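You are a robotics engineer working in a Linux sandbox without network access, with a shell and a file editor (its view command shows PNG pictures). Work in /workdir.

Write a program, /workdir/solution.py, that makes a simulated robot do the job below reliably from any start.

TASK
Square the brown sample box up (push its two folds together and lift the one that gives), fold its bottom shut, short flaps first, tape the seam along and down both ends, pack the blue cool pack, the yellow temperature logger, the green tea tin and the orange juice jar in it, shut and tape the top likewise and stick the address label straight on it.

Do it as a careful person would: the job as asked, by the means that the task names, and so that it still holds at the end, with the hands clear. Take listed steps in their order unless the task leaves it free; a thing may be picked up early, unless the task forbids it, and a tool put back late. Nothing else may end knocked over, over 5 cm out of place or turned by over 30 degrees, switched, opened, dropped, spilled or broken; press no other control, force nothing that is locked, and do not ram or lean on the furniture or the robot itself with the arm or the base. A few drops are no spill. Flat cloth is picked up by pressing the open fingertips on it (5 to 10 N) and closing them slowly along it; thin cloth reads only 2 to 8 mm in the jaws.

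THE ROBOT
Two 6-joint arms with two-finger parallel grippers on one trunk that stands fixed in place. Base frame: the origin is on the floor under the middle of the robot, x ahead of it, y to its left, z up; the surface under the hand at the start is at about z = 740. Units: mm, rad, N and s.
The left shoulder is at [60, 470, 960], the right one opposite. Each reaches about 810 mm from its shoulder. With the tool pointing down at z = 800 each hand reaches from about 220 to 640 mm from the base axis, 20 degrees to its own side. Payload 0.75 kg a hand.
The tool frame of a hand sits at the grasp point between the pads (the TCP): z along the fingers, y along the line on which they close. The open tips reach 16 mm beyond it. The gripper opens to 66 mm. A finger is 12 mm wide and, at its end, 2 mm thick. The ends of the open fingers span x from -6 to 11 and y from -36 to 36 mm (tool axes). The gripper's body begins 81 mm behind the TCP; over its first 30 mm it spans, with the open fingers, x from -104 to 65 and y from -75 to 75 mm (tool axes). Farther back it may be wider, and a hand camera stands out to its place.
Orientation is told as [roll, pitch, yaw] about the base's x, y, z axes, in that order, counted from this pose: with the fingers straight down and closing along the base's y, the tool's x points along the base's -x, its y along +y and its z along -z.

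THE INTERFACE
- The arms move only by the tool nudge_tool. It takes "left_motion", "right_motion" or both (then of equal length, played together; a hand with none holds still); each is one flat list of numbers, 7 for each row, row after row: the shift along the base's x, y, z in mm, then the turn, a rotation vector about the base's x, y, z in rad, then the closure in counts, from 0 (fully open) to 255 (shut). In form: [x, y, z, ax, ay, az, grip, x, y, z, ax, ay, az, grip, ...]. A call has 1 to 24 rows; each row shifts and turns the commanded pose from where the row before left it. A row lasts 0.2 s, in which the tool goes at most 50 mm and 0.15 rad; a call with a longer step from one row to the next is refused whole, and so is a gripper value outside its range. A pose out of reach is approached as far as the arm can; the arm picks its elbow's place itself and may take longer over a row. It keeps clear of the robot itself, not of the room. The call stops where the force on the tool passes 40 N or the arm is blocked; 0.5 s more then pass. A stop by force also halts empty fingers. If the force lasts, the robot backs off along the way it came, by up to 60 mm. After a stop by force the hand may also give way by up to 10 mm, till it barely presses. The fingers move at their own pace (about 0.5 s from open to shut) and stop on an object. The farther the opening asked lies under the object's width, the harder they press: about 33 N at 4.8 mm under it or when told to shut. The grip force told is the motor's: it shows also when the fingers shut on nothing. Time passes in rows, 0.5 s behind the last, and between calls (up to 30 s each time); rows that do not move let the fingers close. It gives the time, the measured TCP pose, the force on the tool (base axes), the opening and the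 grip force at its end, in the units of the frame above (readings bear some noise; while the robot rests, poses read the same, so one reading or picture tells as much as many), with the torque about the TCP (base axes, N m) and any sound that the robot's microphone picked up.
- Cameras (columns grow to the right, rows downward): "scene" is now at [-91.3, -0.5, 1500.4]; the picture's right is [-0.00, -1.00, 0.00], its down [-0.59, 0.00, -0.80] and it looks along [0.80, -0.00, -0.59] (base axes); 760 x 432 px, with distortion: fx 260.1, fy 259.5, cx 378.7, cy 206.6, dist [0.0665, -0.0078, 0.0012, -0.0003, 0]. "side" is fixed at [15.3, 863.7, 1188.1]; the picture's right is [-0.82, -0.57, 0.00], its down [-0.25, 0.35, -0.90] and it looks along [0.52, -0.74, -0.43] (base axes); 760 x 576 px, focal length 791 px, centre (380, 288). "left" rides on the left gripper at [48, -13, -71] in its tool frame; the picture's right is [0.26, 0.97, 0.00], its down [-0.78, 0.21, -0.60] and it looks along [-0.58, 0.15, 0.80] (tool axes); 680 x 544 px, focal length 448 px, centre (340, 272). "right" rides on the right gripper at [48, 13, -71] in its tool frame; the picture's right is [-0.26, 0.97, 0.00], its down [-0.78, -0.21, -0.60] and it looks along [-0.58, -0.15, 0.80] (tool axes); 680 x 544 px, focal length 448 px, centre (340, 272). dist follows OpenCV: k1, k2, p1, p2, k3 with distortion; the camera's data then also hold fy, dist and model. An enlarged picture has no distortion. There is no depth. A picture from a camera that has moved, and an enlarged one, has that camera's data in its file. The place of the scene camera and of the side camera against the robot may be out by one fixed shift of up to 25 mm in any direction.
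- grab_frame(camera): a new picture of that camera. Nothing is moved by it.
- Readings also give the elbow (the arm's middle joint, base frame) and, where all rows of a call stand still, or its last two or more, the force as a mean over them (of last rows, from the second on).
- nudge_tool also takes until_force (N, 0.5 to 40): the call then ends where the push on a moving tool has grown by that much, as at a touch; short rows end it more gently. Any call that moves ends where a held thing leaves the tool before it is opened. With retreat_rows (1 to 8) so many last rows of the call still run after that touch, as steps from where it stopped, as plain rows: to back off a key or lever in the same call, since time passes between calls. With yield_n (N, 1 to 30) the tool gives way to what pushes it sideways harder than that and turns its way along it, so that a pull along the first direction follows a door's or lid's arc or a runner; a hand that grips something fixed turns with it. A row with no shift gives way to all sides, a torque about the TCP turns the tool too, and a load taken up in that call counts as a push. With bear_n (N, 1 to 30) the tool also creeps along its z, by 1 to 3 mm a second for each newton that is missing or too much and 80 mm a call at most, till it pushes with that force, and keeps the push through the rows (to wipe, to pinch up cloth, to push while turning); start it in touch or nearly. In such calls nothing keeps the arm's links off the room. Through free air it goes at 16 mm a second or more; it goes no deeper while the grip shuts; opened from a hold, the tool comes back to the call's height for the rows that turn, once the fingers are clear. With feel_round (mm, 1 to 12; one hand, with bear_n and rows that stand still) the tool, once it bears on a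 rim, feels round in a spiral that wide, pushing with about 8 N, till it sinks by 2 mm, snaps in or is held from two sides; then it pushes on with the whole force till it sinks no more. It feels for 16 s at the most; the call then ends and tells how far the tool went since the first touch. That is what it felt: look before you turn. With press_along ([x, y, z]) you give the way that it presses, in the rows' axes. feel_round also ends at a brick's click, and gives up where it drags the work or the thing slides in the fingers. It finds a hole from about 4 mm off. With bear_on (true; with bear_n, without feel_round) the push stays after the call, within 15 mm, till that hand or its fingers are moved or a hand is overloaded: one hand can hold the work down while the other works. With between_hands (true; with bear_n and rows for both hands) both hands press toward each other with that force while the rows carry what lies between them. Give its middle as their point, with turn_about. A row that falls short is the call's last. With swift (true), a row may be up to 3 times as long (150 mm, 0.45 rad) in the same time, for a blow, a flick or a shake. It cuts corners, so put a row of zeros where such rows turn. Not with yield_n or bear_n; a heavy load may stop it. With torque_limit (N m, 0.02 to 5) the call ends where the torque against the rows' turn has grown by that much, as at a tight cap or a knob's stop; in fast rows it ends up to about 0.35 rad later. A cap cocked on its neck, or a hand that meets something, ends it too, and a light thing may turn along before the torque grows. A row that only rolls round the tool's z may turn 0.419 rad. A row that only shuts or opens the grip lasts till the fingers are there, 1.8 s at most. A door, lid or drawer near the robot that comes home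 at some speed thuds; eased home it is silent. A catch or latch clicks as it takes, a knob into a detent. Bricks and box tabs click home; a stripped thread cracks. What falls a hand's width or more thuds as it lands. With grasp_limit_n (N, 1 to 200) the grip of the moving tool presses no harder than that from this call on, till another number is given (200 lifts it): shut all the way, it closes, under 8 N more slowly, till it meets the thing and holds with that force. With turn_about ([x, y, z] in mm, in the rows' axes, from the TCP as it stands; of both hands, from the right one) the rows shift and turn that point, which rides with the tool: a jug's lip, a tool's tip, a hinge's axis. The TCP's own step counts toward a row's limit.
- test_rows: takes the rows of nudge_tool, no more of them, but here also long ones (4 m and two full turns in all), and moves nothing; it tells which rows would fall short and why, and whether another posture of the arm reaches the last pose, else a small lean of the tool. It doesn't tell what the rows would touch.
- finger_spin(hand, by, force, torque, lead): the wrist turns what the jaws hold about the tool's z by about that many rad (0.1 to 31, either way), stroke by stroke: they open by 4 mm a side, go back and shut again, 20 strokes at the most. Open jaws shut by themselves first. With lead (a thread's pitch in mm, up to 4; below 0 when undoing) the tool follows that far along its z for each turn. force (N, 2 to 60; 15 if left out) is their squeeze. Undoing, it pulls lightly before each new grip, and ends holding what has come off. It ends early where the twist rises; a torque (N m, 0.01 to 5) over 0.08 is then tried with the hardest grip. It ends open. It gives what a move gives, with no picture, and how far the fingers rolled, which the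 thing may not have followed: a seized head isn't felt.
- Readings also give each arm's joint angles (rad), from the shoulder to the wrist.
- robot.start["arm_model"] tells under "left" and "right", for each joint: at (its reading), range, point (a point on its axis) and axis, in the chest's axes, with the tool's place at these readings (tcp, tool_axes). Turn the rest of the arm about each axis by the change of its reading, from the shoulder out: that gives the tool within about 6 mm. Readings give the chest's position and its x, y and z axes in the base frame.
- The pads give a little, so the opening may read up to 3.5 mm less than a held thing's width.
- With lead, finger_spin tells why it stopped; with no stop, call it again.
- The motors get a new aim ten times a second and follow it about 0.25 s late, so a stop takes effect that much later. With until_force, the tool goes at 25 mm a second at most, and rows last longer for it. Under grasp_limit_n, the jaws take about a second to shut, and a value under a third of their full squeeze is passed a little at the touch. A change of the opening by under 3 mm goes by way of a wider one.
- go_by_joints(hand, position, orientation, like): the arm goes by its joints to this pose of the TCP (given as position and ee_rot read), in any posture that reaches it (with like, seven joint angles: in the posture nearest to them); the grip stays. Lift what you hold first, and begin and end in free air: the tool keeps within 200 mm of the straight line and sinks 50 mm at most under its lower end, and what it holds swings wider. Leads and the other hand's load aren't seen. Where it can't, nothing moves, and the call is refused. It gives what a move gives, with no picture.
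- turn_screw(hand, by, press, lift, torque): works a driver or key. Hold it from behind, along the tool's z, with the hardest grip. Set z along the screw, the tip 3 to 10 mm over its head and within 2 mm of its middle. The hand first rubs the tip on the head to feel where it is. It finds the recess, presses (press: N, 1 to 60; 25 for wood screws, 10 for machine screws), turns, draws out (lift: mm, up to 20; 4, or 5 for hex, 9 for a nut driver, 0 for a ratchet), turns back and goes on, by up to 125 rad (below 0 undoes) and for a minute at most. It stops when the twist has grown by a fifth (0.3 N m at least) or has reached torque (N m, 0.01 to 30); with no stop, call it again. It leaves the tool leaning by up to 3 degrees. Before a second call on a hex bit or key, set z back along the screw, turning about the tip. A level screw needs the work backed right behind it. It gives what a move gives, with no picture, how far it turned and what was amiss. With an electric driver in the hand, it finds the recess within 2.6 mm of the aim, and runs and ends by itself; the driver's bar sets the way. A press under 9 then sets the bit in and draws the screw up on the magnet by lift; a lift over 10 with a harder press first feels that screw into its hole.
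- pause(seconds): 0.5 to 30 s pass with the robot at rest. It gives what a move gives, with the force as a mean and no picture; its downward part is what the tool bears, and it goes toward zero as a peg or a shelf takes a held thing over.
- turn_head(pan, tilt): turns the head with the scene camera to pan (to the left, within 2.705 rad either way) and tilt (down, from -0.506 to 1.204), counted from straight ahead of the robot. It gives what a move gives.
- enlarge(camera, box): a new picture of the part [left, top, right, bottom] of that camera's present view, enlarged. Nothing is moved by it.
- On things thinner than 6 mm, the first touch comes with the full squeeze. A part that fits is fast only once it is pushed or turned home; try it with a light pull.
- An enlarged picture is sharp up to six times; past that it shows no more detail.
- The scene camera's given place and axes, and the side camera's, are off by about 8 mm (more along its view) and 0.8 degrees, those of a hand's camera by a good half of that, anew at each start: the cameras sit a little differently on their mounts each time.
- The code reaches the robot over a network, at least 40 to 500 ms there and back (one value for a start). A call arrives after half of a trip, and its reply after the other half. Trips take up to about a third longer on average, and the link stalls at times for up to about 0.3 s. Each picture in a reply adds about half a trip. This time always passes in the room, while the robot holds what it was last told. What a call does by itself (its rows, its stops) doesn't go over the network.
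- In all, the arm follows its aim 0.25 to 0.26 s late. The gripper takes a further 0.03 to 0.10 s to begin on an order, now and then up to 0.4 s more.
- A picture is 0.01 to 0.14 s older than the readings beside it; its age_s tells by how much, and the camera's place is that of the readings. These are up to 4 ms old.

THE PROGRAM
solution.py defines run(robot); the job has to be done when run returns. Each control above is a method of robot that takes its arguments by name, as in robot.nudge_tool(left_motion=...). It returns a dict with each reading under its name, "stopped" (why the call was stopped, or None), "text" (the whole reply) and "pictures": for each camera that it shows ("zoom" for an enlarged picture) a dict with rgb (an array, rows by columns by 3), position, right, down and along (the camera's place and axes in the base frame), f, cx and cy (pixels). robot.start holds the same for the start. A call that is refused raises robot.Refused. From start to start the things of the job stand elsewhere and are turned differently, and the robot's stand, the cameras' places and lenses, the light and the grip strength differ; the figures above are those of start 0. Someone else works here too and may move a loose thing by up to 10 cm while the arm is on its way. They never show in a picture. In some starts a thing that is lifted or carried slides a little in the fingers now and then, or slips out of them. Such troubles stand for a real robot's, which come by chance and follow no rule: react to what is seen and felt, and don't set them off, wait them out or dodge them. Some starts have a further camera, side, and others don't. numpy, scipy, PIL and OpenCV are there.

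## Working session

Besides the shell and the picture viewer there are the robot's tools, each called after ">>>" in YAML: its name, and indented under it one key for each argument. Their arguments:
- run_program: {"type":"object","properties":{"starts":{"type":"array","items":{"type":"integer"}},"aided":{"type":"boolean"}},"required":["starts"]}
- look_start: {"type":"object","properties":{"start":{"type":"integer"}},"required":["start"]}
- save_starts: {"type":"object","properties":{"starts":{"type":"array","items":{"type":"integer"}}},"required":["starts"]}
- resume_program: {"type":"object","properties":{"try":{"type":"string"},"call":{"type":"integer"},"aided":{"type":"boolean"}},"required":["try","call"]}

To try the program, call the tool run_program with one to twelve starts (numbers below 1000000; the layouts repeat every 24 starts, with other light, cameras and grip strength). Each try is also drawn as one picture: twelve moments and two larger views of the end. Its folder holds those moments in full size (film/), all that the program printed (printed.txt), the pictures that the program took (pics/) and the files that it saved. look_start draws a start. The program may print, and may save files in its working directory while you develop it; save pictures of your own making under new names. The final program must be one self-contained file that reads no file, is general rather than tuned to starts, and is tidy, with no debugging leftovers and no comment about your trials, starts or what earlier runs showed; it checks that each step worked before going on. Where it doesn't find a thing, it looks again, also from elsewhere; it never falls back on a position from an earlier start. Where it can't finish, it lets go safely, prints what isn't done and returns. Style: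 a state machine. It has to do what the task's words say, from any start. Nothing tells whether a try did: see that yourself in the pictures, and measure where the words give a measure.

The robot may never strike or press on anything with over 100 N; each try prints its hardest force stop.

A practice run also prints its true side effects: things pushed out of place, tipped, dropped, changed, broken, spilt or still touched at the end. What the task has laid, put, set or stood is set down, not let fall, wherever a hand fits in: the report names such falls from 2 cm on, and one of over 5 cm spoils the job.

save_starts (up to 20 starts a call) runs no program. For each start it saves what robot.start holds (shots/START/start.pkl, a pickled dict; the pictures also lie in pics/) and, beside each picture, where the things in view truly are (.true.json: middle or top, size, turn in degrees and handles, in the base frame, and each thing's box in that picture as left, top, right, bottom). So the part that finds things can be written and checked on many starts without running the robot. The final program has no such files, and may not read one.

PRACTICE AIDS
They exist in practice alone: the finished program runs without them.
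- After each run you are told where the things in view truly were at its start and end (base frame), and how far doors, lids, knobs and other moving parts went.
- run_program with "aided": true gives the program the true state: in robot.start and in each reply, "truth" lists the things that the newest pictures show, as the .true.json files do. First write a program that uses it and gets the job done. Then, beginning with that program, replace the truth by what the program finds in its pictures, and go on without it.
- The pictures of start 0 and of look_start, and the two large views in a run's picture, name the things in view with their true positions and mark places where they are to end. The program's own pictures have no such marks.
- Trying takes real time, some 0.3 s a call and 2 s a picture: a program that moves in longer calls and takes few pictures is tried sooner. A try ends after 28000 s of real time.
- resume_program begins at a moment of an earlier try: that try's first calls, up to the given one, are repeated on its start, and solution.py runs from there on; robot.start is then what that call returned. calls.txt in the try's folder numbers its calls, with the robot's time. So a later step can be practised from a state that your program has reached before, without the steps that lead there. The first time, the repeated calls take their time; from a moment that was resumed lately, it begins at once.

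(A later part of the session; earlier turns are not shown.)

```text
truly, at the end (base frame, mm): brown sample box middle [415.0, 43.0, 792.0], turned -36.0 degrees; blue cool pack middle [366.0, -36.0, 759.0], turned 144.0 degrees; brown sample box inside top [364.0, -27.0, 748.0], turned -36.0 degrees; yellow temperature logger middle [360.0, -36.0, 781.0], turned 144.0 degrees; green tea tin middle [400.0, 19.0, 763.0], turned -101.0 degrees; orange juice jar middle [327.0, -78.0, 774.0], turned -36.0 degrees; address label middle [337.0, -62.0, 845.0], turned -125.0 degrees; label feeder middle [515.0, -534.0, 777.0], turned -97.0 degrees; red tape gun middle [409.0, -305.0, 769.0], turned 28.0 degrees
truly, parts that move: brown sample box back bottom flap turns from 90 (shut) to 0 (open) degrees: 0 at the start, 0 to 90.3 on the way, 90 at the end; brown sample box back wall turns from 90 (shut) to 0 (open) degrees: 178 at the start, 45 to 178 on the way, 90.4 at the end; brown sample box front bottom flap turns from 90 (shut) to 0 (open) degrees: 0 at the start, 0 to 90.3 on the way, 90 at the end; brown sample box back top flap turns from 90 (shut) to 0 (open) degrees: 0 at the start, -71.1 to 90.3 on the way, 90.3 at the end; brown sample box left bottom flap turns from 90 (shut) to 0 (open) degrees: 0 at the start, 0 to 158.7 on the way, 89.7 at the end; brown sample box right top flap turns from 90 (shut) to 0 (open) degrees: -0 at the start, -0 to 158.7 on the way, 90 at the end; brown sample box left wall turns from 90 (shut) to 0 (open) degrees: 2 at the start, 2 to 135 on the way, 89.6 at the end; brown sample box front top flap turns from 90 (shut) to 0 (open) degrees: 0 at the start, -68 to 90.3 on the way, 90.2 at the end
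hang q 0.93 b 60 askew -0.2
label q 1.0 [-2.1  1.1  1. ]
The parcel is done.
ended in done top call 522
real 954 cpu 36

start 699998: the program ran to its end; ended at 1064 s after 552 calls; force stops 0; side effects: none; picture: runs/088_start699998/film.png
truly, at the start (base frame, mm): brown sample box middle [350.0, 217.0, 742.0], turned -58.0 degrees; blue cool pack middle [540.0, 480.0, 752.0], turned 76.0 degrees; brown sample box inside top [312.0, 194.0, 828.0], turned -58.0 degrees; yellow temperature logger middle [440.0, 443.0, 750.0], turned 107.0 degrees; green tea tin middle [314.0, 599.0, 760.0], turned -9.0 degrees; orange juice jar middle [339.0, 448.0, 770.0], turned 114.0 degrees; address label middle [345.0, -342.0, 815.0], turned -118.0 degrees; brown sample box back bottom flap middle [359.0, 23.0, 752.0], turned to 0.0 degrees (shut 90.0, open 0.0); brown sample box front bottom flap middle [270.0, 168.0, 742.0], turned to 0.0 degrees (shut 90.0, open 0.0); brown sample box back wall middle [439.0, 72.0, 752.0], turned to 178.0 degrees (shut 90.0, open 0.0); brown sample box left bottom flap middle [255.0, 200.0, 749.0], turned to 0.0 degrees (shut 90.0, open 0.0); brown sample box left wall middle [332.0, 247.0, 749.0], turned to 2.0 degrees (shut 90.0, open 0.0); brown sample box back top flap middle [519.0, 122.0, 752.0], turned to 0.0 degrees (shut 90.0, open 0.0); brown sample box right top flap middle [534.0, 90.0, 745.0], turned to -0.0 degrees (shut 90.0, open 0.0); brown sample box left top flap middle [408.0, 294.0, 749.0], turned to 0.0 degrees (shut 90.0, open 0.0); red tape gun middle [476.0, -155.0, 769.0], turned 8.0 degrees
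truly, at the end (base frame, mm): brown sample box middle [405.0, 111.0, 792.0], turned -43.0 degrees; blue cool pack middle [343.0, 44.0, 759.0], turned -42.0 degrees; brown sample box inside top [346.0, 48.0, 748.0], turned -43.0 degrees; yellow temperature logger middle [340.0, 43.0, 781.0], turned 137.0 degrees; green tea tin middle [386.0, 90.0, 763.0], turned 117.0 degrees; orange juice jar middle [303.0, 2.0, 774.0], turned -132.0 degrees; address label middle [317.0, 17.0, 845.0], turned -130.0 degrees; label feeder middle [368.0, -354.0, 777.0], turned -118.0 degrees
truly, parts that move: brown sample box back bottom flap turns from 90 (shut) to 0 (open) degrees: 0 at the start, 0 to 90.3 on the way, 90 at the end; brown sample box front bottom flap turns from 90 (shut) to 0 (open) degrees: 0 at the start, 0 to 90.4 on the way, 90 at the end; brown sample box back wall turns from 90 (shut) to 0 (open) degrees: 178 at the start, 45 to 178 on the way, 90.1 at the end; brown sample box left bottom flap turns from 90 (shut) to 0 (open) degrees: 0 at the start, 0 to 158.5 on the way, 89.7 at the end; brown sample box left wall turns from 90 (shut) to 0 (open) degrees: 2 at the start, 2 to 135 on the way, 89.9 at the end; brown sample box back top flap turns from 90 (shut) to 0 (open) degrees: 0 at the start, -70.7 to 90.4 on the way, 90.3 at the end; brown sample box right top flap turns from 90 (shut) to 0 (open) degrees: -0 at the start, -0 to 158.6 on the way, 90 at the end; brown sample box left top flap turns from 90 (shut) to 0 (open) degrees: 0 at the start, 0 to 159.2 on the way, 90 at the end
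hang q 0.81 b 90 askew -3.2
label q 1.0 [-0.1  2.1  3.2]
The parcel is done.
ended in done top call 552 TQ r tape b far 10.8; r tape b near 10.8; r tape t far 11.1; r tape t near 10.7;
real 951 cpu 35

start 700000: the program ran to its end; ended at 996 s after 522 calls; force stops 0; side effects: none; picture: runs/088_start700000/film.png
truly, at the start (base frame, mm): brown sample box middle [395.0, 181.0, 742.0], turned -91.0 degrees; blue cool pack middle [480.0, 355.0, 752.0], turned 9.0 degrees; brown sample box inside top [351.0, 181.0, 828.0], turned -91.0 degrees; yellow temperature logger middle [657.0, 423.0, 750.0], turned 55.0 degrees; green tea tin middle [463.0, 456.0, 760.0], turned -178.0 degrees; orange juice jar middle [363.0, 521.0, 770.0], turned -33.0 degrees; address label middle [554.0, -466.0, 815.0], turned -73.0 degrees; brown sample box back bottom flap middle [300.0, 12.0, 752.0], turned to 0.0 degrees (shut 90.0, open 0.0); brown sample box back wall middle [394.0, 11.0, 752.0], turned to 178.0 degrees (shut 90.0, open 0.0); brown sample box front bottom flap middle [301.0, 182.0, 742.0], turned to 0.0 degrees (shut 90.0, open 0.0); brown sample box left bottom flap middle [306.0, 217.0, 749.0], turned to 0.0 degrees (shut 90.0, open 0.0); brown sample box back top flap middle [487.0, 10.0, 752.0], turned to 0.0 degrees (shut 90.0, open 0.0); brown sample box left wall middle [396.0, 216.0, 749.0], turned to 2.0 degrees (shut 90.0, open 0.0); brown sample box front top flap middle [489.0, 180.0, 742.0], turned to 0.0 degrees (shut 90.0, open 0.0); brown sample box left top flap middle [485.0, 215.0, 749.0], turned to 0.0 degrees (shut 90.0, open 0.0); red tape gun middle [494.0, -243.0, 769.0], turned 19.0 degrees
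truly, at the end (base frame, mm): brown sample box middle [399.0, 48.0, 792.0], turned -34.0 degrees; blue cool pack middle [349.0, -30.0, 759.0], turned -34.0 degrees; brown sample box inside top [351.0, -24.0, 748.0], turned -34.0 degrees; yellow temperature logger middle [348.0, -32.0, 781.0], turned -35.0 degrees; green tea tin middle [384.0, 24.0, 763.0], turned -21.0 degrees; orange juice jar middle [315.0, -76.0, 774.0], turned -34.0 degrees; address label middle [324.0, -60.0, 845.0], turned -123.0 degrees; label feeder middle [579.0, -458.0, 777.0], turned -73.0 degrees
truly, parts that move: brown sample box back bottom flap turns from 90 (shut) to 0 (open) degrees: 0 at the start, 0 to 90.4 on the way, 90 at the end; brown sample box back wall turns from 90 (shut) to 0 (open) degrees: 178 at the start, 45 to 178 on the way, 90 at the end; brown sample box front bottom flap turns from 90 (shut) to 0 (open) degrees: 0 at the start, 0 to 90.4 on the way, 90 at the end; brown sample box left bottom flap turns from 90 (shut) to 0 (open) degrees: 0 at the start, 0 to 158.9 on the way, 89.7 at the end; brown sample box back top flap turns from 90 (shut) to 0 (open) degrees: 0 at the start, -70.3 to 90.4 on the way, 90.3 at the end; brown sample box left wall turns from 90 (shut) to 0 (open) degrees: 2 at the start, 2 to 135 on the way, 90 at the end; brown sample box front top flap turns from 90 (shut) to 0 (open) degrees: 0 at the start, -69 to 90.3 on the way, 90.2 at the end; brown sample box left top flap turns from 90 (shut) to 0 (open) degrees: 0 at the start, 0 to 158.9 on the way, 90 at the end
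hang q 0.84 b 45 askew -0.2
label q 1.0 [-3.9 -0.4  0.7]
The parcel is done.
ended in done top call 522
real 930 cpu 33

start 700002: the program ran to its end; ended at 1351 s after 651 calls; force stops 0; side effects: none; picture: runs/088_start700002/film.png
truly, at the start (base frame, mm): brown sample box middle [362.0, 69.0, 742.0], turned -59.0 degrees; blue cool pack middle [463.0, 279.0, 752.0], turned 38.0 degrees; brown sample box inside top [323.0, 46.0, 828.0], turned -59.0 degrees; yellow temperature logger middle [319.0, 331.0, 750.0], turned 52.0 degrees; green tea tin middle [432.0, 402.0, 760.0], turned -108.0 degrees; orange juice jar middle [596.0, 369.0, 770.0], turned 11.0 degrees; address label middle [366.0, -494.0, 815.0], turned -111.0 degrees; brown sample box back bottom flap middle [369.0, -125.0, 752.0], turned to 0.0 degrees (shut 90.0, open 0.0); brown sample box back wall middle [450.0, -77.0, 752.0], turned to 178.0 degrees (shut 90.0, open 0.0); brown sample box front bottom flap middle [281.0, 20.0, 742.0], turned to 0.0 degrees (shut 90.0, open 0.0); brown sample box left bottom flap middle [267.0, 52.0, 749.0], turned to 0.0 degrees (shut 90.0, open 0.0); brown sample box left wall middle [343.0, 99.0, 749.0], turned to 2.0 degrees (shut 90.0, open 0.0); brown sample box back top flap middle [530.0, -28.0, 752.0], turned to 0.0 degrees (shut 90.0, open 0.0); brown sample box front top flap middle [442.0, 117.0, 742.0], turned to 0.0 degrees (shut 90.0, open 0.0); brown sample box left top flap middle [420.0, 145.0, 749.0], turned to 0.0 degrees (shut 90.0, open 0.0); red tape gun middle [469.0, -336.0, 769.0], turned -1.0 degrees
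truly, at the end (base frame, mm): brown sample box middle [388.0, 38.0, 792.0], turned -37.0 degrees; blue cool pack middle [333.0, -38.0, 759.0], turned -37.0 degrees; brown sample box inside top [335.0, -31.0, 748.0], turned -37.0 degrees; yellow temperature logger middle [332.0, -38.0, 781.0], turned 141.0 degrees; green tea tin middle [372.0, 14.0, 763.0], turned 51.0 degrees; orange juice jar middle [300.0, -83.0, 774.0], turned -127.0 degrees; address label middle [310.0, -70.0, 845.0], turned -126.0 degrees; label feeder middle [390.0, -504.0, 777.0], turned -111.0 degrees; red tape gun middle [472.0, -337.0, 769.0], turned -1.0 degrees
truly, parts that move: brown sample box back bottom flap turns from 90 (shut) to 0 (open) degrees: 0 at the start, 0 to 90.3 on the way, 90 at the end; brown sample box back wall turns from 90 (shut) to 0 (open) degrees: 178 at the start, 45 to 178 on the way, 90.6 at the end; brown sample box front bottom flap turns from 90 (shut) to 0 (open) degrees: 0 at the start, 0 to 90.3 on the way, 90 at the end; brown sample box left bottom flap turns from 90 (shut) to 0 (open) degrees: 0 at the start, 0 to 158.5 on the way, 89.7 at the end; brown sample box left wall turns from 90 (shut) to 0 (open) degrees: 2 at the start, 2 to 135 on the way, 89.4 at the end; brown sample box back top flap turns from 90 (shut) to 0 (open) degrees: 0 at the start, -72 to 90.4 on the way, 90.3 at the end; brown sample box front top flap turns from 90 (shut) to 0 (open) degrees: 0 at the start, -68.3 to 90.4 on the way, 90.2 at the end; brown sample box left top flap turns from 90 (shut) to 0 (open) degrees: 0 at the start, 0 to 159 on the way, 90 at the end
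468 Trouble in tape: the tape gun is caught and pries my fingers open
530 Trouble in check_tape: the seam is not taped
hang q 0.86 b 75 askew -0.7
label q 1.0 [ 1.9 -1.2  0.2]
The parcel is done.
ended in done top call 651 TQ r tape t near 10.2;
real 1171 cpu 41

start 700004: the program ran to its end; ended at 1063 s after 545 calls; force stops 0; side effects: none; picture: runs/088_start700004/film.png
truly, at the start (base frame, mm): brown sample box middle [415.0, 20.0, 742.0], turned -90.0 degrees; blue cool pack middle [495.0, 310.0, 752.0], turned -104.0 degrees; brown sample box inside top [370.0, 20.0, 828.0], turned -90.0 degrees; yellow temperature logger middle [399.0, 330.0, 750.0], turned -90.0 degrees; green tea tin middle [407.0, 213.0, 760.0], turned 166.0 degrees; orange juice jar middle [250.0, 317.0, 770.0], turned -123.0 degrees; address label middle [410.0, -540.0, 815.0], turned -90.0 degrees; brown sample box back bottom flap middle [321.0, -150.0, 752.0], turned to 0.0 degrees (shut 90.0, open 0.0); brown sample box back wall middle [415.0, -150.0, 752.0], turned to 178.0 degrees (shut 90.0, open 0.0); brown sample box front bottom flap middle [321.0, 20.0, 742.0], turned to 0.0 degrees (shut 90.0, open 0.0); brown sample box left bottom flap middle [325.0, 55.0, 749.0], turned to 0.0 degrees (shut 90.0, open 0.0); brown sample box left wall middle [415.0, 55.0, 749.0], turned to 2.0 degrees (shut 90.0, open 0.0); brown sample box back top flap middle [509.0, -150.0, 752.0], turned to 0.0 degrees (shut 90.0, open 0.0); brown sample box front top flap middle [509.0, 20.0, 742.0], turned to 0.0 degrees (shut 90.0, open 0.0); brown sample box left top flap middle [505.0, 55.0, 749.0], turned to 0.0 degrees (shut 90.0, open 0.0); red tape gun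 middle [424.0, -383.0, 769.0], turned 5.0 degrees
truly, at the end (base frame, mm): brown sample box middle [400.0, 46.0, 792.0], turned -33.0 degrees; blue cool pack middle [347.0, -32.0, 759.0], turned -33.0 degrees; brown sample box inside top [353.0, -27.0, 748.0], turned -33.0 degrees; yellow temperature logger middle [346.0, -32.0, 781.0], turned -34.0 degrees; green tea tin middle [385.0, 22.0, 763.0], turned -33.0 degrees; orange juice jar middle [319.0, -80.0, 774.0], turned -123.0 degrees; address label middle [328.0, -66.0, 845.0], turned -122.0 degrees; label feeder middle [436.0, -540.0, 777.0], turned -90.0 degrees; red tape gun middle [425.0, -383.0, 769.0], turned 6.0 degrees
truly, parts that move: brown sample box back bottom flap turns from 90 (shut) to 0 (open) degrees: 0 at the start, 0 to 90.3 on the way, 90 at the end; brown sample box back wall turns from 90 (shut) to 0 (open) degrees: 178 at the start, 45 to 178 on the way, 89.9 at the end; brown sample box front bottom flap turns from 90 (shut) to 0 (open) degrees: 0 at the start, 0 to 90.3 on the way, 90 at the end; brown sample box left bottom flap turns from 90 (shut) to 0 (open) degrees: 0 at the start, 0 to 158.5 on the way, 89.7 at the end; brown sample box left wall turns from 90 (shut) to 0 (open) degrees: 2 at the start, 2 to 135 on the way, 90.1 at the end; brown sample box back top flap turns from 90 (shut) to 0 (open) degrees: 0 at the start, -71.1 to 90.3 on the way, 90.3 at the end; brown sample box front top flap turns from 90 (shut) to 0 (open) degrees: 0 at the start, -69.7 to 90.3 on the way, 90.2 at the end; brown sample box left top flap turns from 90 (shut) to 0 (open) degrees: 0 at the start, 0 to 158.8 on the way, 90 at the end
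hang q 0.85 b 60 askew -0.2
label q 1.0 [-0.7 -0.4  0.3]
The parcel is done.
ended in done top call 545
real 967 cpu 34

start 700006: the program ran to its end; ended at 1161 s after 571 calls; force stops 0; side effects: none; picture: runs/088_start700006/film.png
truly, at the start (base frame, mm): brown sample box middle [351.0, 118.0, 742.0], turned -76.0 degrees; blue cool pack middle [614.0, 90.0, 752.0], turned -85.0 degrees; brown sample box inside top [308.0, 107.0, 828.0], turned -76.0 degrees; yellow temperature logger middle [424.0, 436.0, 750.0], turned 12.0 degrees; green tea tin middle [374.0, 322.0, 760.0], turned -105.0 degrees; orange juice jar middle [296.0, 336.0, 770.0], turned 8.0 degrees; address label middle [454.0, -512.0, 815.0], turned -70.0 degrees; brown sample box back bottom flap middle [300.0, -69.0, 752.0], turned to 0.0 degrees (shut 90.0, open 0.0); brown sample box back wall middle [391.0, -47.0, 752.0], turned to 178.0 degrees (shut 90.0, open 0.0); brown sample box front bottom flap middle [260.0, 96.0, 742.0], turned to 0.0 degrees (shut 90.0, open 0.0); brown sample box left bottom flap middle [256.0, 131.0, 749.0], turned to 0.0 degrees (shut 90.0, open 0.0); brown sample box back top flap middle [483.0, -25.0, 752.0], turned to 0.0 degrees (shut 90.0, open 0.0); brown sample box left wall middle [343.0, 152.0, 749.0], turned to 2.0 degrees (shut 90.0, open 0.0); brown sample box right top flap middle [487.0, -60.0, 745.0], turned to -0.0 degrees (shut 90.0, open 0.0); brown sample box left top flap middle [431.0, 173.0, 749.0], turned to 0.0 degrees (shut 90.0, open 0.0); brown sample box front top flap middle [443.0, 140.0, 742.0], turned to 0.0 degrees (shut 90.0, open 0.0)
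truly, at the end (base frame, mm): brown sample box middle [416.0, 49.0, 792.0], turned -42.0 degrees; blue cool pack middle [349.0, -23.0, 759.0], turned -43.0 degrees; brown sample box inside top [357.0, -16.0, 748.0], turned -42.0 degrees; yellow temperature logger middle [347.0, -24.0, 781.0], turned -44.0 degrees; green tea tin middle [394.0, 29.0, 763.0], turned 73.0 degrees; orange juice jar middle [314.0, -62.0, 774.0], turned 138.0 degrees; address label middle [329.0, -48.0, 845.0], turned -132.0 degrees; label feeder middle [479.0, -503.0, 777.0], turned -70.0 degrees; red tape gun middle [472.0, -248.0, 769.0], turned 21.0 degrees
truly, parts that move: brown sample box back bottom flap turns from 90 (shut) to 0 (open) degrees: 0 at the start, 0 to 90.3 on the way, 90 at the end; brown sample box back wall turns from 90 (shut) to 0 (open) degrees: 178 at the start, 45 to 178 on the way, 89.4 at the end; brown sample box front bottom flap turns from 90 (shut) to 0 (open) degrees: 0 at the start, 0 to 90.3 on the way, 90 at the end; brown sample box left bottom flap turns from 90 (shut) to 0 (open) degrees: 0 at the start, 0 to 159.1 on the way, 89.7 at the end; brown sample box back top flap turns from 90 (shut) to 0 (open) degrees: 0 at the start, -70.3 to 90.4 on the way, 90.3 at the end; brown sample box left wall turns from 90 (shut) to 0 (open) degrees: 2 at the start, 2 to 135 on the way, 90.6 at the end; brown sample box right top flap turns from 90 (shut) to 0 (open) degrees: -0 at the start, -0 to 158.5 on the way, 90 at the end; brown sample box left top flap turns from 90 (shut) to 0 (open) degrees: 0 at the start, 0 to 158.8 on the way, 90 at the end
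hang q 0.87 b 60 askew 0.1
label q 1.0 [0.  2.3 0.1]
The parcel is done.
ended in done top call 571
real 983 cpu 36
```

```bash
cd /workdir && cat lg && grep -n "^==\|^!" runs/088_start699989/notes.txt | tail -40 | cut -c1-150 && ./lg 088_699989 395 485 | cut -c1-220 | head -90
```

```text
#!/usr/bin/env python3
# lg run_start first last : per-call arm state from snapshots
import sys,pickle,glob
sys.path.insert(0,'/workdir/dev')
import lib
from lib import *
np.set_printoptions(precision=1,suppress=True,linewidth=220)
r=glob.glob('/workdir/runs/'+sys.argv[1].replace('_','_start'))[0]
class U(pickle.Unpickler):
    def persistent_load(s,n): return getattr(lib,n)
S=U(open(r+'/snaps.pkl','rb')).load()
for d in S:
    if int(sys.argv[2])<=d['n']<=int(sys.argv[3]):
        out=[]
        box=d['state'].get('box'); I=inverse(box.frame) if box is not None and box.frame is not None and len(sys.argv)>4 else np.eye(4)
        for x in d['arms']:
            a=Arm.__new__(Arm); a.__dict__.update(x); e=step(a.goal,a.now)
            out.append(f"{a.side[0]} tip {place(I@a.now,TIP)} off {place(a.now,TIP)-place(a.goal,TIP)} r{np.degrees(e[3:])} F{a.force} w{a.width:.0f} q4 {a.joints[4]:.2f}")
        print(d['n'],'%.0f'%d['key'][0],' | '.join(out))
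5:== square_up lying call 48 t 81 cpu 9
9:== stand_up lying call 66 t 132 cpu 10
13:== check_stance bottom call 84 t 170 cpu 11
14:== fold_short_flaps bottom call 92 t 190 cpu 12
17:== fold_long_flaps bottom call 99 t 205 cpu 14
31:== hold_shut bottom call 127 t 259 cpu 16
36:== take_gun bottom call 142 t 292 cpu 17
41:== check_gun bottom call 153 t 315 cpu 19
43:== tape bottom call 156 t 321 cpu 19
78:== return_gun bottom call 185 t 390 cpu 19
81:== check_tape bottom call 199 t 425 cpu 21
88:== turn_over bottom call 206 t 435 cpu 21
97:== check_turned bottom call 243 t 507 cpu 23
102:== spread_flaps top call 248 t 514 cpu 24
106:== pack top call 257 t 531 cpu 24
112:== check_packed top call 278 t 566 cpu 25
114:== pack top call 281 t 571 cpu 25
120:== check_packed top call 303 t 609 cpu 26
122:== pack top call 306 t 614 cpu 26
128:== check_packed top call 329 t 654 cpu 27
130:== pack top call 332 t 660 cpu 27
141:== check_packed top call 373 t 732 cpu 29
143:== fold_short_flaps top call 376 t 737 cpu 29
146:== fold_long_flaps top call 384 t 757 cpu 29
160:== hold_shut top call 411 t 813 cpu 31
167:== take_gun top call 427 t 843 cpu 33
172:== check_gun top call 438 t 867 cpu 34
174:== tape top call 441 t 873 cpu 35
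191:== return_gun top call 474 t 960 cpu 36
195:== check_tape top call 480 t 966 cpu 37
199:== hold_shut top call 485 t 973 cpu 38
204:== take_gun top call 496 t 993 cpu 39
209:== check_gun top call 507 t 1015 cpu 40
211:== tape top call 510 t 1023 cpu 40
246:== return_gun top call 539 t 1090 cpu 40
249:== check_tape top call 553 t 1126 cpu 41
256:== take_label top call 560 t 1136 cpu 42
261:== lay_label top call 569 t 1150 cpu 42
269:== check_label top call 594 t 1207 cpu 43
271:== finish top call 598 t 1214 cpu 43
395 780 l tip [385.4 172.1 814.7] off [ 6.2  7.9 -2.8] r[ 0.6 -0.5  0.2] F[-4.9 21.7  1.7] w23 q4 1.52 | r tip [362.8 -85.7 812.3] off [ 1.4 -3.2 -2.2] r[ 0.   0.9 -1. ] F[ -6.5 -23.8   2.6] w24 q4 -0.72
396 782 l tip [330.  138.7 813.7] off [ 5.3  6.6 -3.8] r[ 0.4 -1.  -0.9] F[ 4.7 12.4 -3.8] w23 q4 1.11 | r tip [ 404.5 -109.   813.3] off [ 5.9 -5.1 -1.2] r[ 0.1  0.8 -1.8] F[ -0.4 -18.2   2.3] w24 q4 -0.69
397 784 l tip [274.5  84.7 813.4] off [-0.7  1.2 -4.1] r[ 0.2 -0.8 -1.4] F[-2.6  7.8 -4.2] w23 q4 0.71 | r tip [ 439.2 -115.1  813.9] off [ 8.5 -6.3 -0.6] r[-0.1  0.6 -1.9] F[  4.7 -13.2   1.7] w24 q4 -0.80
398 786 l tip [233.2  22.  812.5] off [-3.4  0.5 -5. ] r[ 0.4 -0.5 -1.1] F[-10.8  10.8   0. ] w23 q4 0.33 | r tip [ 458.6 -105.1  814.2] off [ 6.7 -4.7 -0.3] r[-0.3  0.6 -1.5] F[ 5.1 -8.2  1.6] w24 q4 -1.09
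399 787 l tip [232.2  19.9 813.6] off [-4.4 -1.6 -2.9] r[-0.  -0.4 -1.2] F[-12.   12.7   3.1] w23 q4 0.33 | r tip [ 458.8 -105.   814.1] off [ 6.9 -4.6  0.6] r[-0.2  0.6 -1.4] F[ 6.3 -9.9  2.3] w24 q4 -1.09
400 789 l tip [231.6  19.  814.1] off [-5.  -2.5 -2.4] r[-0.2 -0.3 -0.9] F[-4.7  4.9  2.3] w24 q4 0.33 | r tip [ 459.7 -104.3  815.3] off [ 7.8 -4.   1.8] r[ 0.2  0.  -1.1] F[-2.  -3.8  1.6] w24 q4 -1.09
401 791 l tip [202.4  39.9 876.6] off [ 0.6 -1.3  0.1] r[-0.4 -0.1 -0.1] F[ 3.2 -4.6 -2.6] w24 q4 0.23 | r tip [ 489.9 -119.8  873.8] off [3.2 0.3 0.3] r[-0.2  0.1  0.2] F[-0.5 -0.1 -3. ] w24 q4 -1.20
404 798 l tip [440.2  96.5 918.9] off [ 0.3 -0.2 -0.7] r[ 0.  -0.1 -0.6] F[-7.5  4.  -0.2] w0 q4 1.06 | r tip [ 267.5 -156.2  917.4] off [-0.3  0.6 -2.3] r[-0.4  0.1  0.2] F[1.6 0.  3.2] w0 q4 -0.51
406 800 l tip [435.   84.9 881.8] off [ 0.3 -1.4  0.5] r[-0.1 -0.3  0.2] F[ 1.7 -1.2  2.6] w0 q4 0.97 | r tip [ 270.8 -150.   880.4] off [-0.2 -0.6 -0.9] r[-0.3  0.1 -0.2] F[ 0.8 -0.4  3.9] w0 q4 -0.40
407 804 l tip [388.3  14.8 902.2] off [5.8 3.6 0.6] r[ 0.  -0.2  0.5] F[-1.6  8.2  3.3] w0 q4 0.90 | r tip [322.5 -73.9 902.2] off [-0.7  0.3  0.5] r[-0.   0.5  0.1] F[-5.3 -7.9  2.1] w0 q4 -0.49
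408 806 l tip [370.3 -12.6 857.1] off [ 3.1 -1.7  8.1] r[-0.7 -0.5  0.7] F[ 3.5 -2.2  7.5] w0 q4 0.78 | r tip [342.  -48.1 858.3] off [3.4 3.9 9.3] r[ 1.3 -0.6 -0.3] F[2.  2.3 8. ] w0 q4 -0.39
409 808 l tip [369.2 -12.1 848.4] off [ 2.  -1.1 -0.6] r[-0.6  0.   0.4] F[ 3.1  0.6 16.3] w0 q4 0.77 | r tip [340.6 -50.9 848.2] off [ 2.   1.1 -0.8] r[ 0.1  0.2 -0.4] F[ 0.2  1.2 11.1] w0 q4 -0.39
410 811 l tip [404.4  41.7 980.9] off [ 0.8  0.1 -0.3] r[-0.   0.2 -0.1] F[-0.7  1.3 -4.1] w0 q4 1.12 | r tip [ 305.3 -103.8  984.6] off [3.2 0.8 3.3] r[ 0.6 -0.1 -0.3] F[-0.2  1.1 -3.7] w0 q4 -0.67
411 813 l tip [404.8  41.7 981.7] off [1.1 0.1 0.5] r[-0.1  0.  -0.1] F[-0.5 -0.5 -3. ] w0 q4 1.12 | r tip [ 305.7 -103.8  985.4] off [3.7 0.8 4.1] r[ 0.6 -0.2 -0.4] F[ 0.7  1.2 -4. ] w0 q4 -0.67
412 816 l tip [405.3  41.5 983.5] off [ 1.6 -0.1  2.3] r[-0.2 -0.1 -0. ] F[ 1.5 -0.3 -2.5] w0 q4 1.12 | r tip [ 467.2 -168.6 1126.2] off [3.1 1.1 5.4] r[ 0.8  0.1 -0.6] F[ 1.5  1.2 -1. ] w0 q4 -0.21
415 824 l tip [405.7  41.7 986.4] off [2.  0.1 5.2] r[-0.5 -0.4 -0. ] F[ 2.3 -2.7 -1.2] w0 q4 1.12 | r tip [ 295.9 -490.2 1054.8] off [-0.1 -0.2  0.8] r[ 0.4 -0.4  0.3] F[ 0.7  0.5 -3.7] w0 q4 1.59
416 827 l tip [ 385.7 -104.5 1099.3] off [ 0.2 -1.3  1.7] r[-0.3  0.1 -0.2] F[ 5.8 -6.6 -1.2] w66 q4 0.22 | r tip [ 296.1 -490.1 1055.5] off [ 0.1 -0.1  1.5] r[ 0.4 -0.5  0.2] F[ 1.1  0.7 -2.6] w0 q4 1.59
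418 831 l tip [320.1  -9.7 956.7] off [ 0.  -1.   1.7] r[-0.   0.1  0.1] F[ 3.6 -7.8 -0.2] w66 q4 -0.79 | r tip [ 296.5 -490.3 1056.4] off [ 0.5 -0.3  2.4] r[ 0.4 -0.6  0.2] F[ 2.3  0.1 -2.3] w0 q4 1.59
420 833 l tip [332.1   3.5 955.9] off [ 1.3 -1.   0.9] r[-0.4  0.  -0. ] F[ 2.7 -8.3  0.3] w66 q4 -0.69 | r tip [ 296.5 -490.3 1056.8] off [ 0.5 -0.3  2.8] r[ 0.4 -0.8  0.2] F[ 0.4  0.1 -1.3] w0 q4 1.59
422 835 l tip [330.2   4.7 923.6] off [-0.1  0.5 -1.4] r[ 0.3 -0.1  0.1] F[ 1.4 -2.3  3. ] w66 q4 -0.62 | r tip [ 296.4 -490.3 1057. ] off [ 0.4 -0.3  3. ] r[ 0.4 -0.8  0.2] F[ 1.3  0.  -1.2] w0 q4 1.59
423 838 l tip [332.6   3.2 856.8] off [ 2.2 -1.   7.8] r[-0.6 -0.8 -0.2] F[-1.2 -0.1 10. ] w66 q4 -0.43 | r tip [ 296.4 -490.3 1057.3] off [ 0.4 -0.3  3.3] r[ 0.4 -0.8  0.2] F[ 2.5  0.3 -0.4] w0 q4 1.59
424 840 l tip [332.4   3.3 854.6] off [ 2.1 -1.   5.6] r[-0.  -0.9 -0.9] F[-9.2 10.9 32.7] w66 q4 -0.43 | r tip [ 296.4 -490.3 1057.5] off [ 0.4 -0.3  3.5] r[ 0.4 -0.8  0.2] F[ 2.7 -0.1 -0.8] w0 q4 1.59
425 841 l tip [332.2   3.3 854.5] off [ 1.9 -0.9  5.5] r[ 0.2 -1.1 -1. ] F[-5.6  8.2 27.4] w66 q4 -0.43 | r tip [ 296.5 -490.2 1057.5] off [ 0.5 -0.2  3.5] r[ 0.4 -0.9  0.1] F[ 2.1  0.3 -1.1] w0 q4 1.59
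427 843 l tip [332.3   3.3 854.4] off [ 2.  -1.   5.4] r[ 0.2 -1.2 -1. ] F[-6.4  8.6 28.4] w66 q4 -0.43 | r tip [ 296.5 -490.2 1057.8] off [ 0.5 -0.2  3.8] r[ 0.4 -0.9  0.1] F[1.5 1.4 0.2] w0 q4 1.59
429 849 l tip [332.4   3.1 854.1] off [ 2.  -1.2  5.1] r[ 0.4 -1.2 -1.1] F[-6.7  9.2 30.8] w66 q4 -0.43 | r tip [ 665.5 -457.8 1125. ] off [ 0.4  0.9 -2.8] r[ 0.1  0.2 -0.2] F[-6.6  0.2  0.2] w50 q4 0.23
431 854 l tip [332.5   2.7 853.9] off [ 2.1 -1.6  4.9] r[ 0.5 -1.2 -1.1] F[-5.9  9.2 31.6] w66 q4 -0.44 | r tip [ 532.4 -312.9  853.6] off [1.1 0.8 0.2] r[0.1 0.1 0. ] F[-4.9 -1.2  0.6] w50 q4 -1.07
433 857 l tip [332.5   2.7 853.9] off [ 2.2 -1.6  4.9] r[ 0.5 -1.3 -1.1] F[-5.6  6.4 32.5] w66 q4 -0.44 | r tip [ 512.6 -304.5  793.8] off [-0.1  0.8 -0.4] r[ 0.1 -0.   0. ] F[1.6 0.7 1.5] w50 q4 -0.88
435 859 l tip [332.6   2.6 853.9] off [ 2.3 -1.7  4.9] r[ 0.5 -1.3 -1.1] F[-6.1  5.8 31.4] w66 q4 -0.44 | r tip [ 513.4 -296.   756.4] off [ 0.  -0.4  0.9] r[-0.2 -0.  -0.1] F[-5.7 -1.7  1.2] w50 q4 -0.80
436 861 l tip [332.7   2.6 853.8] off [ 2.4 -1.7  4.8] r[ 0.5 -1.3 -1.1] F[-5.3  5.5 31.9] w66 q4 -0.44 | r tip [ 515.1 -295.9  756.6] off [ 1.8 -0.3  1.1] r[ 0.  -0.5  0.1] F[-3.6 -1.5  5.1] w22 q4 -0.80
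437 866 l tip [332.7   2.4 853.9] off [ 2.4 -1.9  4.9] r[ 0.3 -1.2 -1.2] F[-6.9  5.4 35.4] w66 q4 -0.43 | r tip [ 522.4 -273.3  916.9] off [ 2.2 -0.8  1.7] r[-0.5 -0.3  0.3] F[ 6.9 -0.5 -8.7] w22 q4 -1.02
438 867 l tip [332.8   2.4 853.9] off [ 2.4 -1.9  4.9] r[ 0.3 -1.2 -1.2] F[-6.3  5.6 34.3] w66 q4 -0.43 | r tip [ 522.2 -273.2  917. ] off [ 2.  -0.7  1.8] r[-0.4 -0.2  0.2] F[ 6.3  0.  -7.9] w22 q4 -1.02
439 871 l tip [332.8   2.3 854. ] off [ 2.4 -2.   5. ] r[ 0.1 -1.2 -1.2] F[-6.3  5.6 33.1] w66 q4 -0.43 | r tip [ 582.8 -236.5  991.8] off [-0.1 -0.2  6.9] r[ 0.  -0.7  0.2] F[ 0.7  0.7 -1.2] w22 q4 -1.13
441 873 l tip [332.9   2.3 854. ] off [ 2.5 -2.   5. ] r[ 0.1 -1.2 -1.3] F[-5.4  4.7 32.9] w66 q4 -0.43 | r tip [ 582.5 -236.2  991.1] off [-0.3  0.1  6.2] r[ 0.1 -0.7  0.2] F[ 0.2  0.8 -1.9] w22 q4 -1.13
442 875 l tip [332.8   2.3 854.1] off [ 2.5 -2.   5.1] r[ 0.1 -1.2 -1.3] F[-6.6  5.8 32.6] w66 q4 -0.43 | r tip [ 592.8 -250.4  865.1] off [ 1.6 -0.7  1.9] r[-0.2 -0.7  0.2] F[-5.8 -0.1  0.3] w22 q4 -1.27
443 876 l tip [332.9   2.3 854.1] off [ 2.5 -2.   5.1] r[ 0.1 -1.3 -1.3] F[-5.7  4.8 33.4] w66 q4 -0.43 | r tip [ 591.4 -249.2  863.5] off [0.2 0.5 0.3] r[0.2 0.1 0.2] F[ 1.3  0.3 -3. ] w22 q4 -1.27
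444 878 l tip [332.9   2.3 854.1] off [ 2.5 -2.   5.1] r[ 0.1 -1.3 -1.3] F[-5.9  4.5 32.9] w66 q4 -0.43 | r tip [ 578.8 -240.5  862.2] off [ 6.1 -6.5 -1.1] r[-0.6 -0.2 -1.1] F[  7.5  -1.8 -10.2] w22 q4 -1.28
445 879 l tip [332.9   2.3 854.1] off [ 2.5 -2.   5.1] r[ 0.1 -1.3 -1.3] F[-5.3  5.3 33.4] w66 q4 -0.43 | r tip [ 575.7 -235.7  863. ] off [ 3.  -1.7 -0.3] r[-0.2 -0.1 -0.7] F[10.8 -3.5 -9.6] w22 q4 -1.29
446 881 l tip [332.9   2.3 854.2] off [ 2.5 -2.   5.2] r[ 0.1 -1.3 -1.3] F[-5.4  5.  33.6] w66 q4 -0.43 | r tip [ 574.3 -233.   869.6] off [-2.   3.9 -4.4] r[-0.1  0.7  0.7] F[  8.2  -0.1 -10.6] w22 q4 -1.24
447 886 l tip [333.    2.2 854.2] off [ 2.6 -2.1  5.2] r[ 0.1 -1.3 -1.3] F[-4.9  5.5 31.8] w66 q4 -0.43 | r tip [ 523.7 -162.8 1025.6] off [ 0.5  0.8 -2.2] r[-0.3 -0.1 -0.3] F[ 0.8 -0.2 -9.1] w22 q4 -0.83
448 889 l tip [333.    2.2 854.2] off [ 2.6 -2.1  5.2] r[ 0.1 -1.3 -1.4] F[-4.7  4.2 30.7] w66 q4 -0.42 | r tip [ 466.4 -103.9 1047.2] off [0.  0.7 3. ] r[ 0.7 -0.2 -0.4] F[ 5.6  3.6 -5.9] w22 q4 -0.69
449 890 l tip [333.1   2.1 854.2] off [ 2.7 -2.2  5.2] r[ 0.1 -1.3 -1.4] F[-3.9  4.1 32.8] w66 q4 -0.42 | r tip [ 458.1  -99.2 1020.7] off [-1.8 -0.8 -9. ] r[-0.   0.8 -0.5] F[1.3 0.8 2.6] w22 q4 -0.73
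450 892 l tip [333.1   2.1 854.2] off [ 2.7 -2.2  5.2] r[ 0.1 -1.3 -1.4] F[-5.2  3.9 31.4] w66 q4 -0.42 | r tip [ 431.8  -76.4 1017.6] off [ -3.    0.6 -12. ] r[-0.4  1.3 -0.2] F[ 5.8  4.6 -5.9] w22 q4 -0.72
451 895 l tip [333.1   2.1 854.2] off [ 2.7 -2.2  5.2] r[ 0.1 -1.3 -1.4] F[-5.3  4.1 32.1] w66 q4 -0.42 | r tip [ 378.5  -30.9 1013.8] off [ -3.4  -0.  -17.1] r[-0.7  1.8 -0.5] F[-2.3 -3.8 -0.7] w22 q4 -0.73
452 898 l tip [330.6  84.1 960.9] off [ 0.3 -0.2  1.9] r[-0.2 -0.  -0. ] F[ 2.3 -6.6 -1.2] w66 q4 -0.60 | r tip [ 378.5  -30.3 1014. ] off [ -3.4   0.6 -17. ] r[-0.6  1.8 -0.4] F[-1.  -3.4 -1.8] w22 q4 -0.73
453 902 l tip [ 528.6  145.1 1037.1] off [-0.   0.2 -1.2] r[ 0.4 -0.3 -0.3] F[-3.6  3.2  0.3] w66 q4 -0.21 | r tip [ 378.5  -29.5 1014.2] off [ -3.4   1.4 -16.7] r[-0.6  1.7 -0.4] F[-1.5 -3.1 -1.6] w22 q4 -0.73
456 911 l tip [419.5  30.9 894.8] off [ 7.   7.3 -0.2] r[0.5 0.1 0.9] F[-5.7 10.3  0. ] w66 q4 1.23 | r tip [ 378.9  -29.1 1013.9] off [ -3.    1.8 -17. ] r[-0.6  1.7 -0.5] F[-2.3 -2.8 -2.3] w22 q4 -0.73
457 913 l tip [409.9  18.6 850.4] off [-2.6 -4.9  1.4] r[-0.3 -0.3 -0.2] F[ 3.  -0.7  1.8] w66 q4 1.15 | r tip [ 379.2  -29.5 1013. ] off [ -2.7   1.4 -17.9] r[-0.5  1.8 -0.5] F[ 0.  -2.1 -2.6] w22 q4 -0.73
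458 915 l tip [402.4  26.  813.1] off [-10.1   2.5 -35.9] r[ 2.5  2.  -0.7] F[ 2.  -0.7  2.1] w66 q4 1.14 | r tip [ 379.2  -29.5 1013. ] off [ -2.7   1.5 -17.9] r[-0.7  1.8 -0.5] F[-1.7 -1.3 -2.4] w22 q4 -0.73
459 920 l tip [397.3  27.4 807.9] off [-15.2   3.9 -41.1] r[ 2.9  1.8 -2.4] F[-6.   5.7  0.7] w66 q4 1.15 | r tip [292.1  53.4 996.7] off [ 18.9 -11.3 -13.7] r[-2.3 -1.  -3.2] F[  7.5 -11.3  -0.5] w24 q4 -0.87
460 922 l tip [396.3  22.8 806.1] off [ 0.1 -0.3  0.6] r[-0.1  0.   0.1] F[-6.8  7.5 -1.8] w66 q4 1.11 | r tip [290.7  54.8 997.1] off [ 0.6 -0.2 -0.2] r[ 0.   0.  -0.1] F[ 1.1 -0.2 -1.1] w24 q4 -0.88
461 924 l tip [397.4  23.9 807.6] off [1.2 0.8 2.1] r[-0.1  0.3  0. ] F[-4.5  3.9  0.2] w66 q4 1.12 | r tip [ 276.5   65.5 1055. ] off [ -1.9   1.1 -12.4] r[-0.6  1.2  0.2] F[-0.4  0.7 -9.3] w22 q4 -0.76
462 928 l tip [397.9  21.1 974.9] off [ 1.7 -2.  -0.6] r[-0.3  0.5 -0.2] F[-1.1 -0.2 -4.3] w66 q4 1.43 | r tip [ 276.1   66.1 1057.5] off [-2.3  1.6 -9.8] r[-0.3  1.1  0.3] F[ 0.6  1.2 -7.7] w22 q4 -0.76
464 935 l tip [398.1  20.6 978.6] off [ 1.9 -2.5  3.1] r[-0.5  0.2 -0.3] F[ 3.4 -2.4 -1.3] w66 q4 1.43 | r tip [ 524.9 -291.5  907.3] off [ 0.2  0.5 -4. ] r[-0.9 -0.3 -0.2] F[-4.8 -0.5 -1.9] w22 q4 -1.00
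465 939 l tip [398.1  20.7 979.9] off [ 1.9 -2.4  4.4] r[-0.6  0.1 -0.3] F[ 3.4 -2.6 -2.2] w66 q4 1.43 | r tip [ 528.6 -296.3  780.7] off [4.9 2.5 5. ] r[-0.3 -2.4  1.1] F[-6.7 -0.1  2.7] w22 q4 -0.78
466 940 l tip [398.1  20.7 980.4] off [ 1.9 -2.4  4.9] r[-0.7  0.  -0.2] F[ 3.2 -2.5 -1. ] w66 q4 1.43 | r tip [ 529.  -298.7  765.2] off [5.5 2.4 5.2] r[-0.  -2.1  1. ] F[-7.4 -1.2  1.5] w22 q4 -0.78
467 942 l tip [398.3  20.7 981. ] off [ 2.  -2.4  5.5] r[-0.7 -0.1 -0.3] F[ 2.6 -3.2 -2.1] w66 q4 1.43 | r tip [ 525.1 -299.5  756.5] off [ 1.6  1.6 -3.5] r[-0.3 -0.7  0. ] F[-2.3 -0.4  2. ] w36 q4 -0.79
468 944 l tip [398.2  20.6 981.5] off [ 2.  -2.5  6. ] r[-0.7 -0.1 -0.3] F[ 2.7 -2.8 -1.6] w66 q4 1.43 | r tip [ 522.2 -311.   788.8] off [-0.  -1.4 -6.6] r[-0.2 -0.  -0.1] F[ 6.1  1.  -4.4] w36 q4 -0.86
469 945 l tip [398.1  20.7 982. ] off [ 1.9 -2.4  6.5] r[-0.8 -0.1 -0.3] F[ 2.5 -2.6 -0.7] w66 q4 1.43 | r tip [ 522.1 -320.2  853.6] off [ 1.2 -2.3 -5.8] r[-0.3 -0.3 -0.3] F[ 0.7  0.5 -4. ] w36 q4 -1.01
470 949 l tip [ 296.8  488.4 1058.7] off [ 0.8 -1.6  4.7] r[ 0.  -1.2  0.3] F[ 5.8 -0.7  2.7] w66 q4 1.61 | r tip [ 523.  -320.   855.8] off [ 2.1 -2.1 -3.6] r[-0.3 -0.5 -0.3] F[ 1.7 -0.4 -3.6] w36 q4 -1.01
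471 953 l tip [ 296.4  488.8 1057.9] off [ 0.4 -1.2  3.9] r[ 0.2 -1.   0.3] F[ 4.2 -1.5  1.8] w66 q4 1.61 | r tip [ 643.6 -367.9 1103.2] off [ 0.4 -1.9 -4.6] r[-0.3  0.1 -0.4] F[ 7.9  0.2 -0.6] w36 q4 -0.21
473 959 l tip [ 295.6  488.9 1057.6] off [-0.4 -1.1  3.6] r[ 0.1 -1.   0.4] F[ 3.2 -0.1  1. ] w66 q4 1.61 | r tip [ 296.8 -490.7 1057. ] off [ 0.8 -0.7  3. ] r[-0.3 -0.5  0.2] F[ 4.7 -0.1  1.6] w36 q4 1.60
474 960 l tip [ 295.6  489.  1057.5] off [-0.4 -1.   3.5] r[ 0.1 -1.   0.4] F[3.  0.3 0.6] w66 q4 1.61 | r tip [ 296.6 -490.7 1056.9] off [ 0.6 -0.7  2.9] r[-0.3 -0.5  0.2] F[ 5.6 -0.3  1.8] w36 q4 1.60
475 962 l tip [ 297.6  489.8 1050.2] off [ 1.6 -0.2 -3.8] r[ 0.1  0.9 -0.2] F[ 0.  -0.5  1.8] w66 q4 1.61 | r tip [ 294.9 -489.9 1054. ] off [-1.1  0.1  0. ] r[ 0.2  0.  -0.2] F[ 0.1 -0.2  0.6] w36 q4 1.60
480 966 l tip [ 297.2  490.2 1049.7] off [ 1.2  0.2 -4.3] r[ 0.1  1.  -0.1] F[-0.7 -0.1  0.4] w66 q4 1.61 | r tip [ 294.8 -489.9 1053.8] off [-1.2  0.1 -0.2] r[ 0.2  0.  -0.2] F[0.  0.  1.1] w36 q4 1.60
482 969 l tip [ 297.   490.3 1049.4] off [ 1.   0.3 -4.6] r[ 0.1  1.  -0.1] F[-1.2 -0.8  0.1] w66 q4 1.61 | r tip [ 298.  -489.7 1120.7] off [ 2.   0.3 -3.3] r[-0.3  0.7 -0.1] F[-3.  -0.3 -4.6] w46 q4 1.83
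483 971 l tip [ 297.   489.9 1122. ] off [ 1.  -0.1 -2. ] r[-0.4  0.2 -0.2] F[-4.4 -0.2 -5.4] w66 q4 1.84 | r tip [ 298.2 -489.7 1121. ] off [ 2.2  0.3 -3. ] r[-0.3  0.7 -0.1] F[-3.4 -1.1 -3.5] w46 q4 1.83
484 972 l tip [ 295.9  490.6 1057.2] off [-0.1  0.6  3.2] r[-0.5 -1.2  0.3] F[6.4 0.7 3.7] w66 q4 1.60 | r tip [ 295.4 -490.7 1054.4] off [-0.6 -0.7  0.4] r[-0.3 -0.1 -0.2] F[4.8 0.6 3. ] w46 q4 1.60
485 973 l tip [ 295.9  490.6 1056.9] off [-0.1  0.6  2.9] r[-0.5 -1.2  0.3] F[4.4 0.1 2.7] w66 q4 1.60 | r tip [ 295.3 -490.7 1054.2] off [-0.7 -0.7  0.2] r[-0.3 -0.1 -0.2] F[4.3 0.3 3.3] w46 q4 1.59
```

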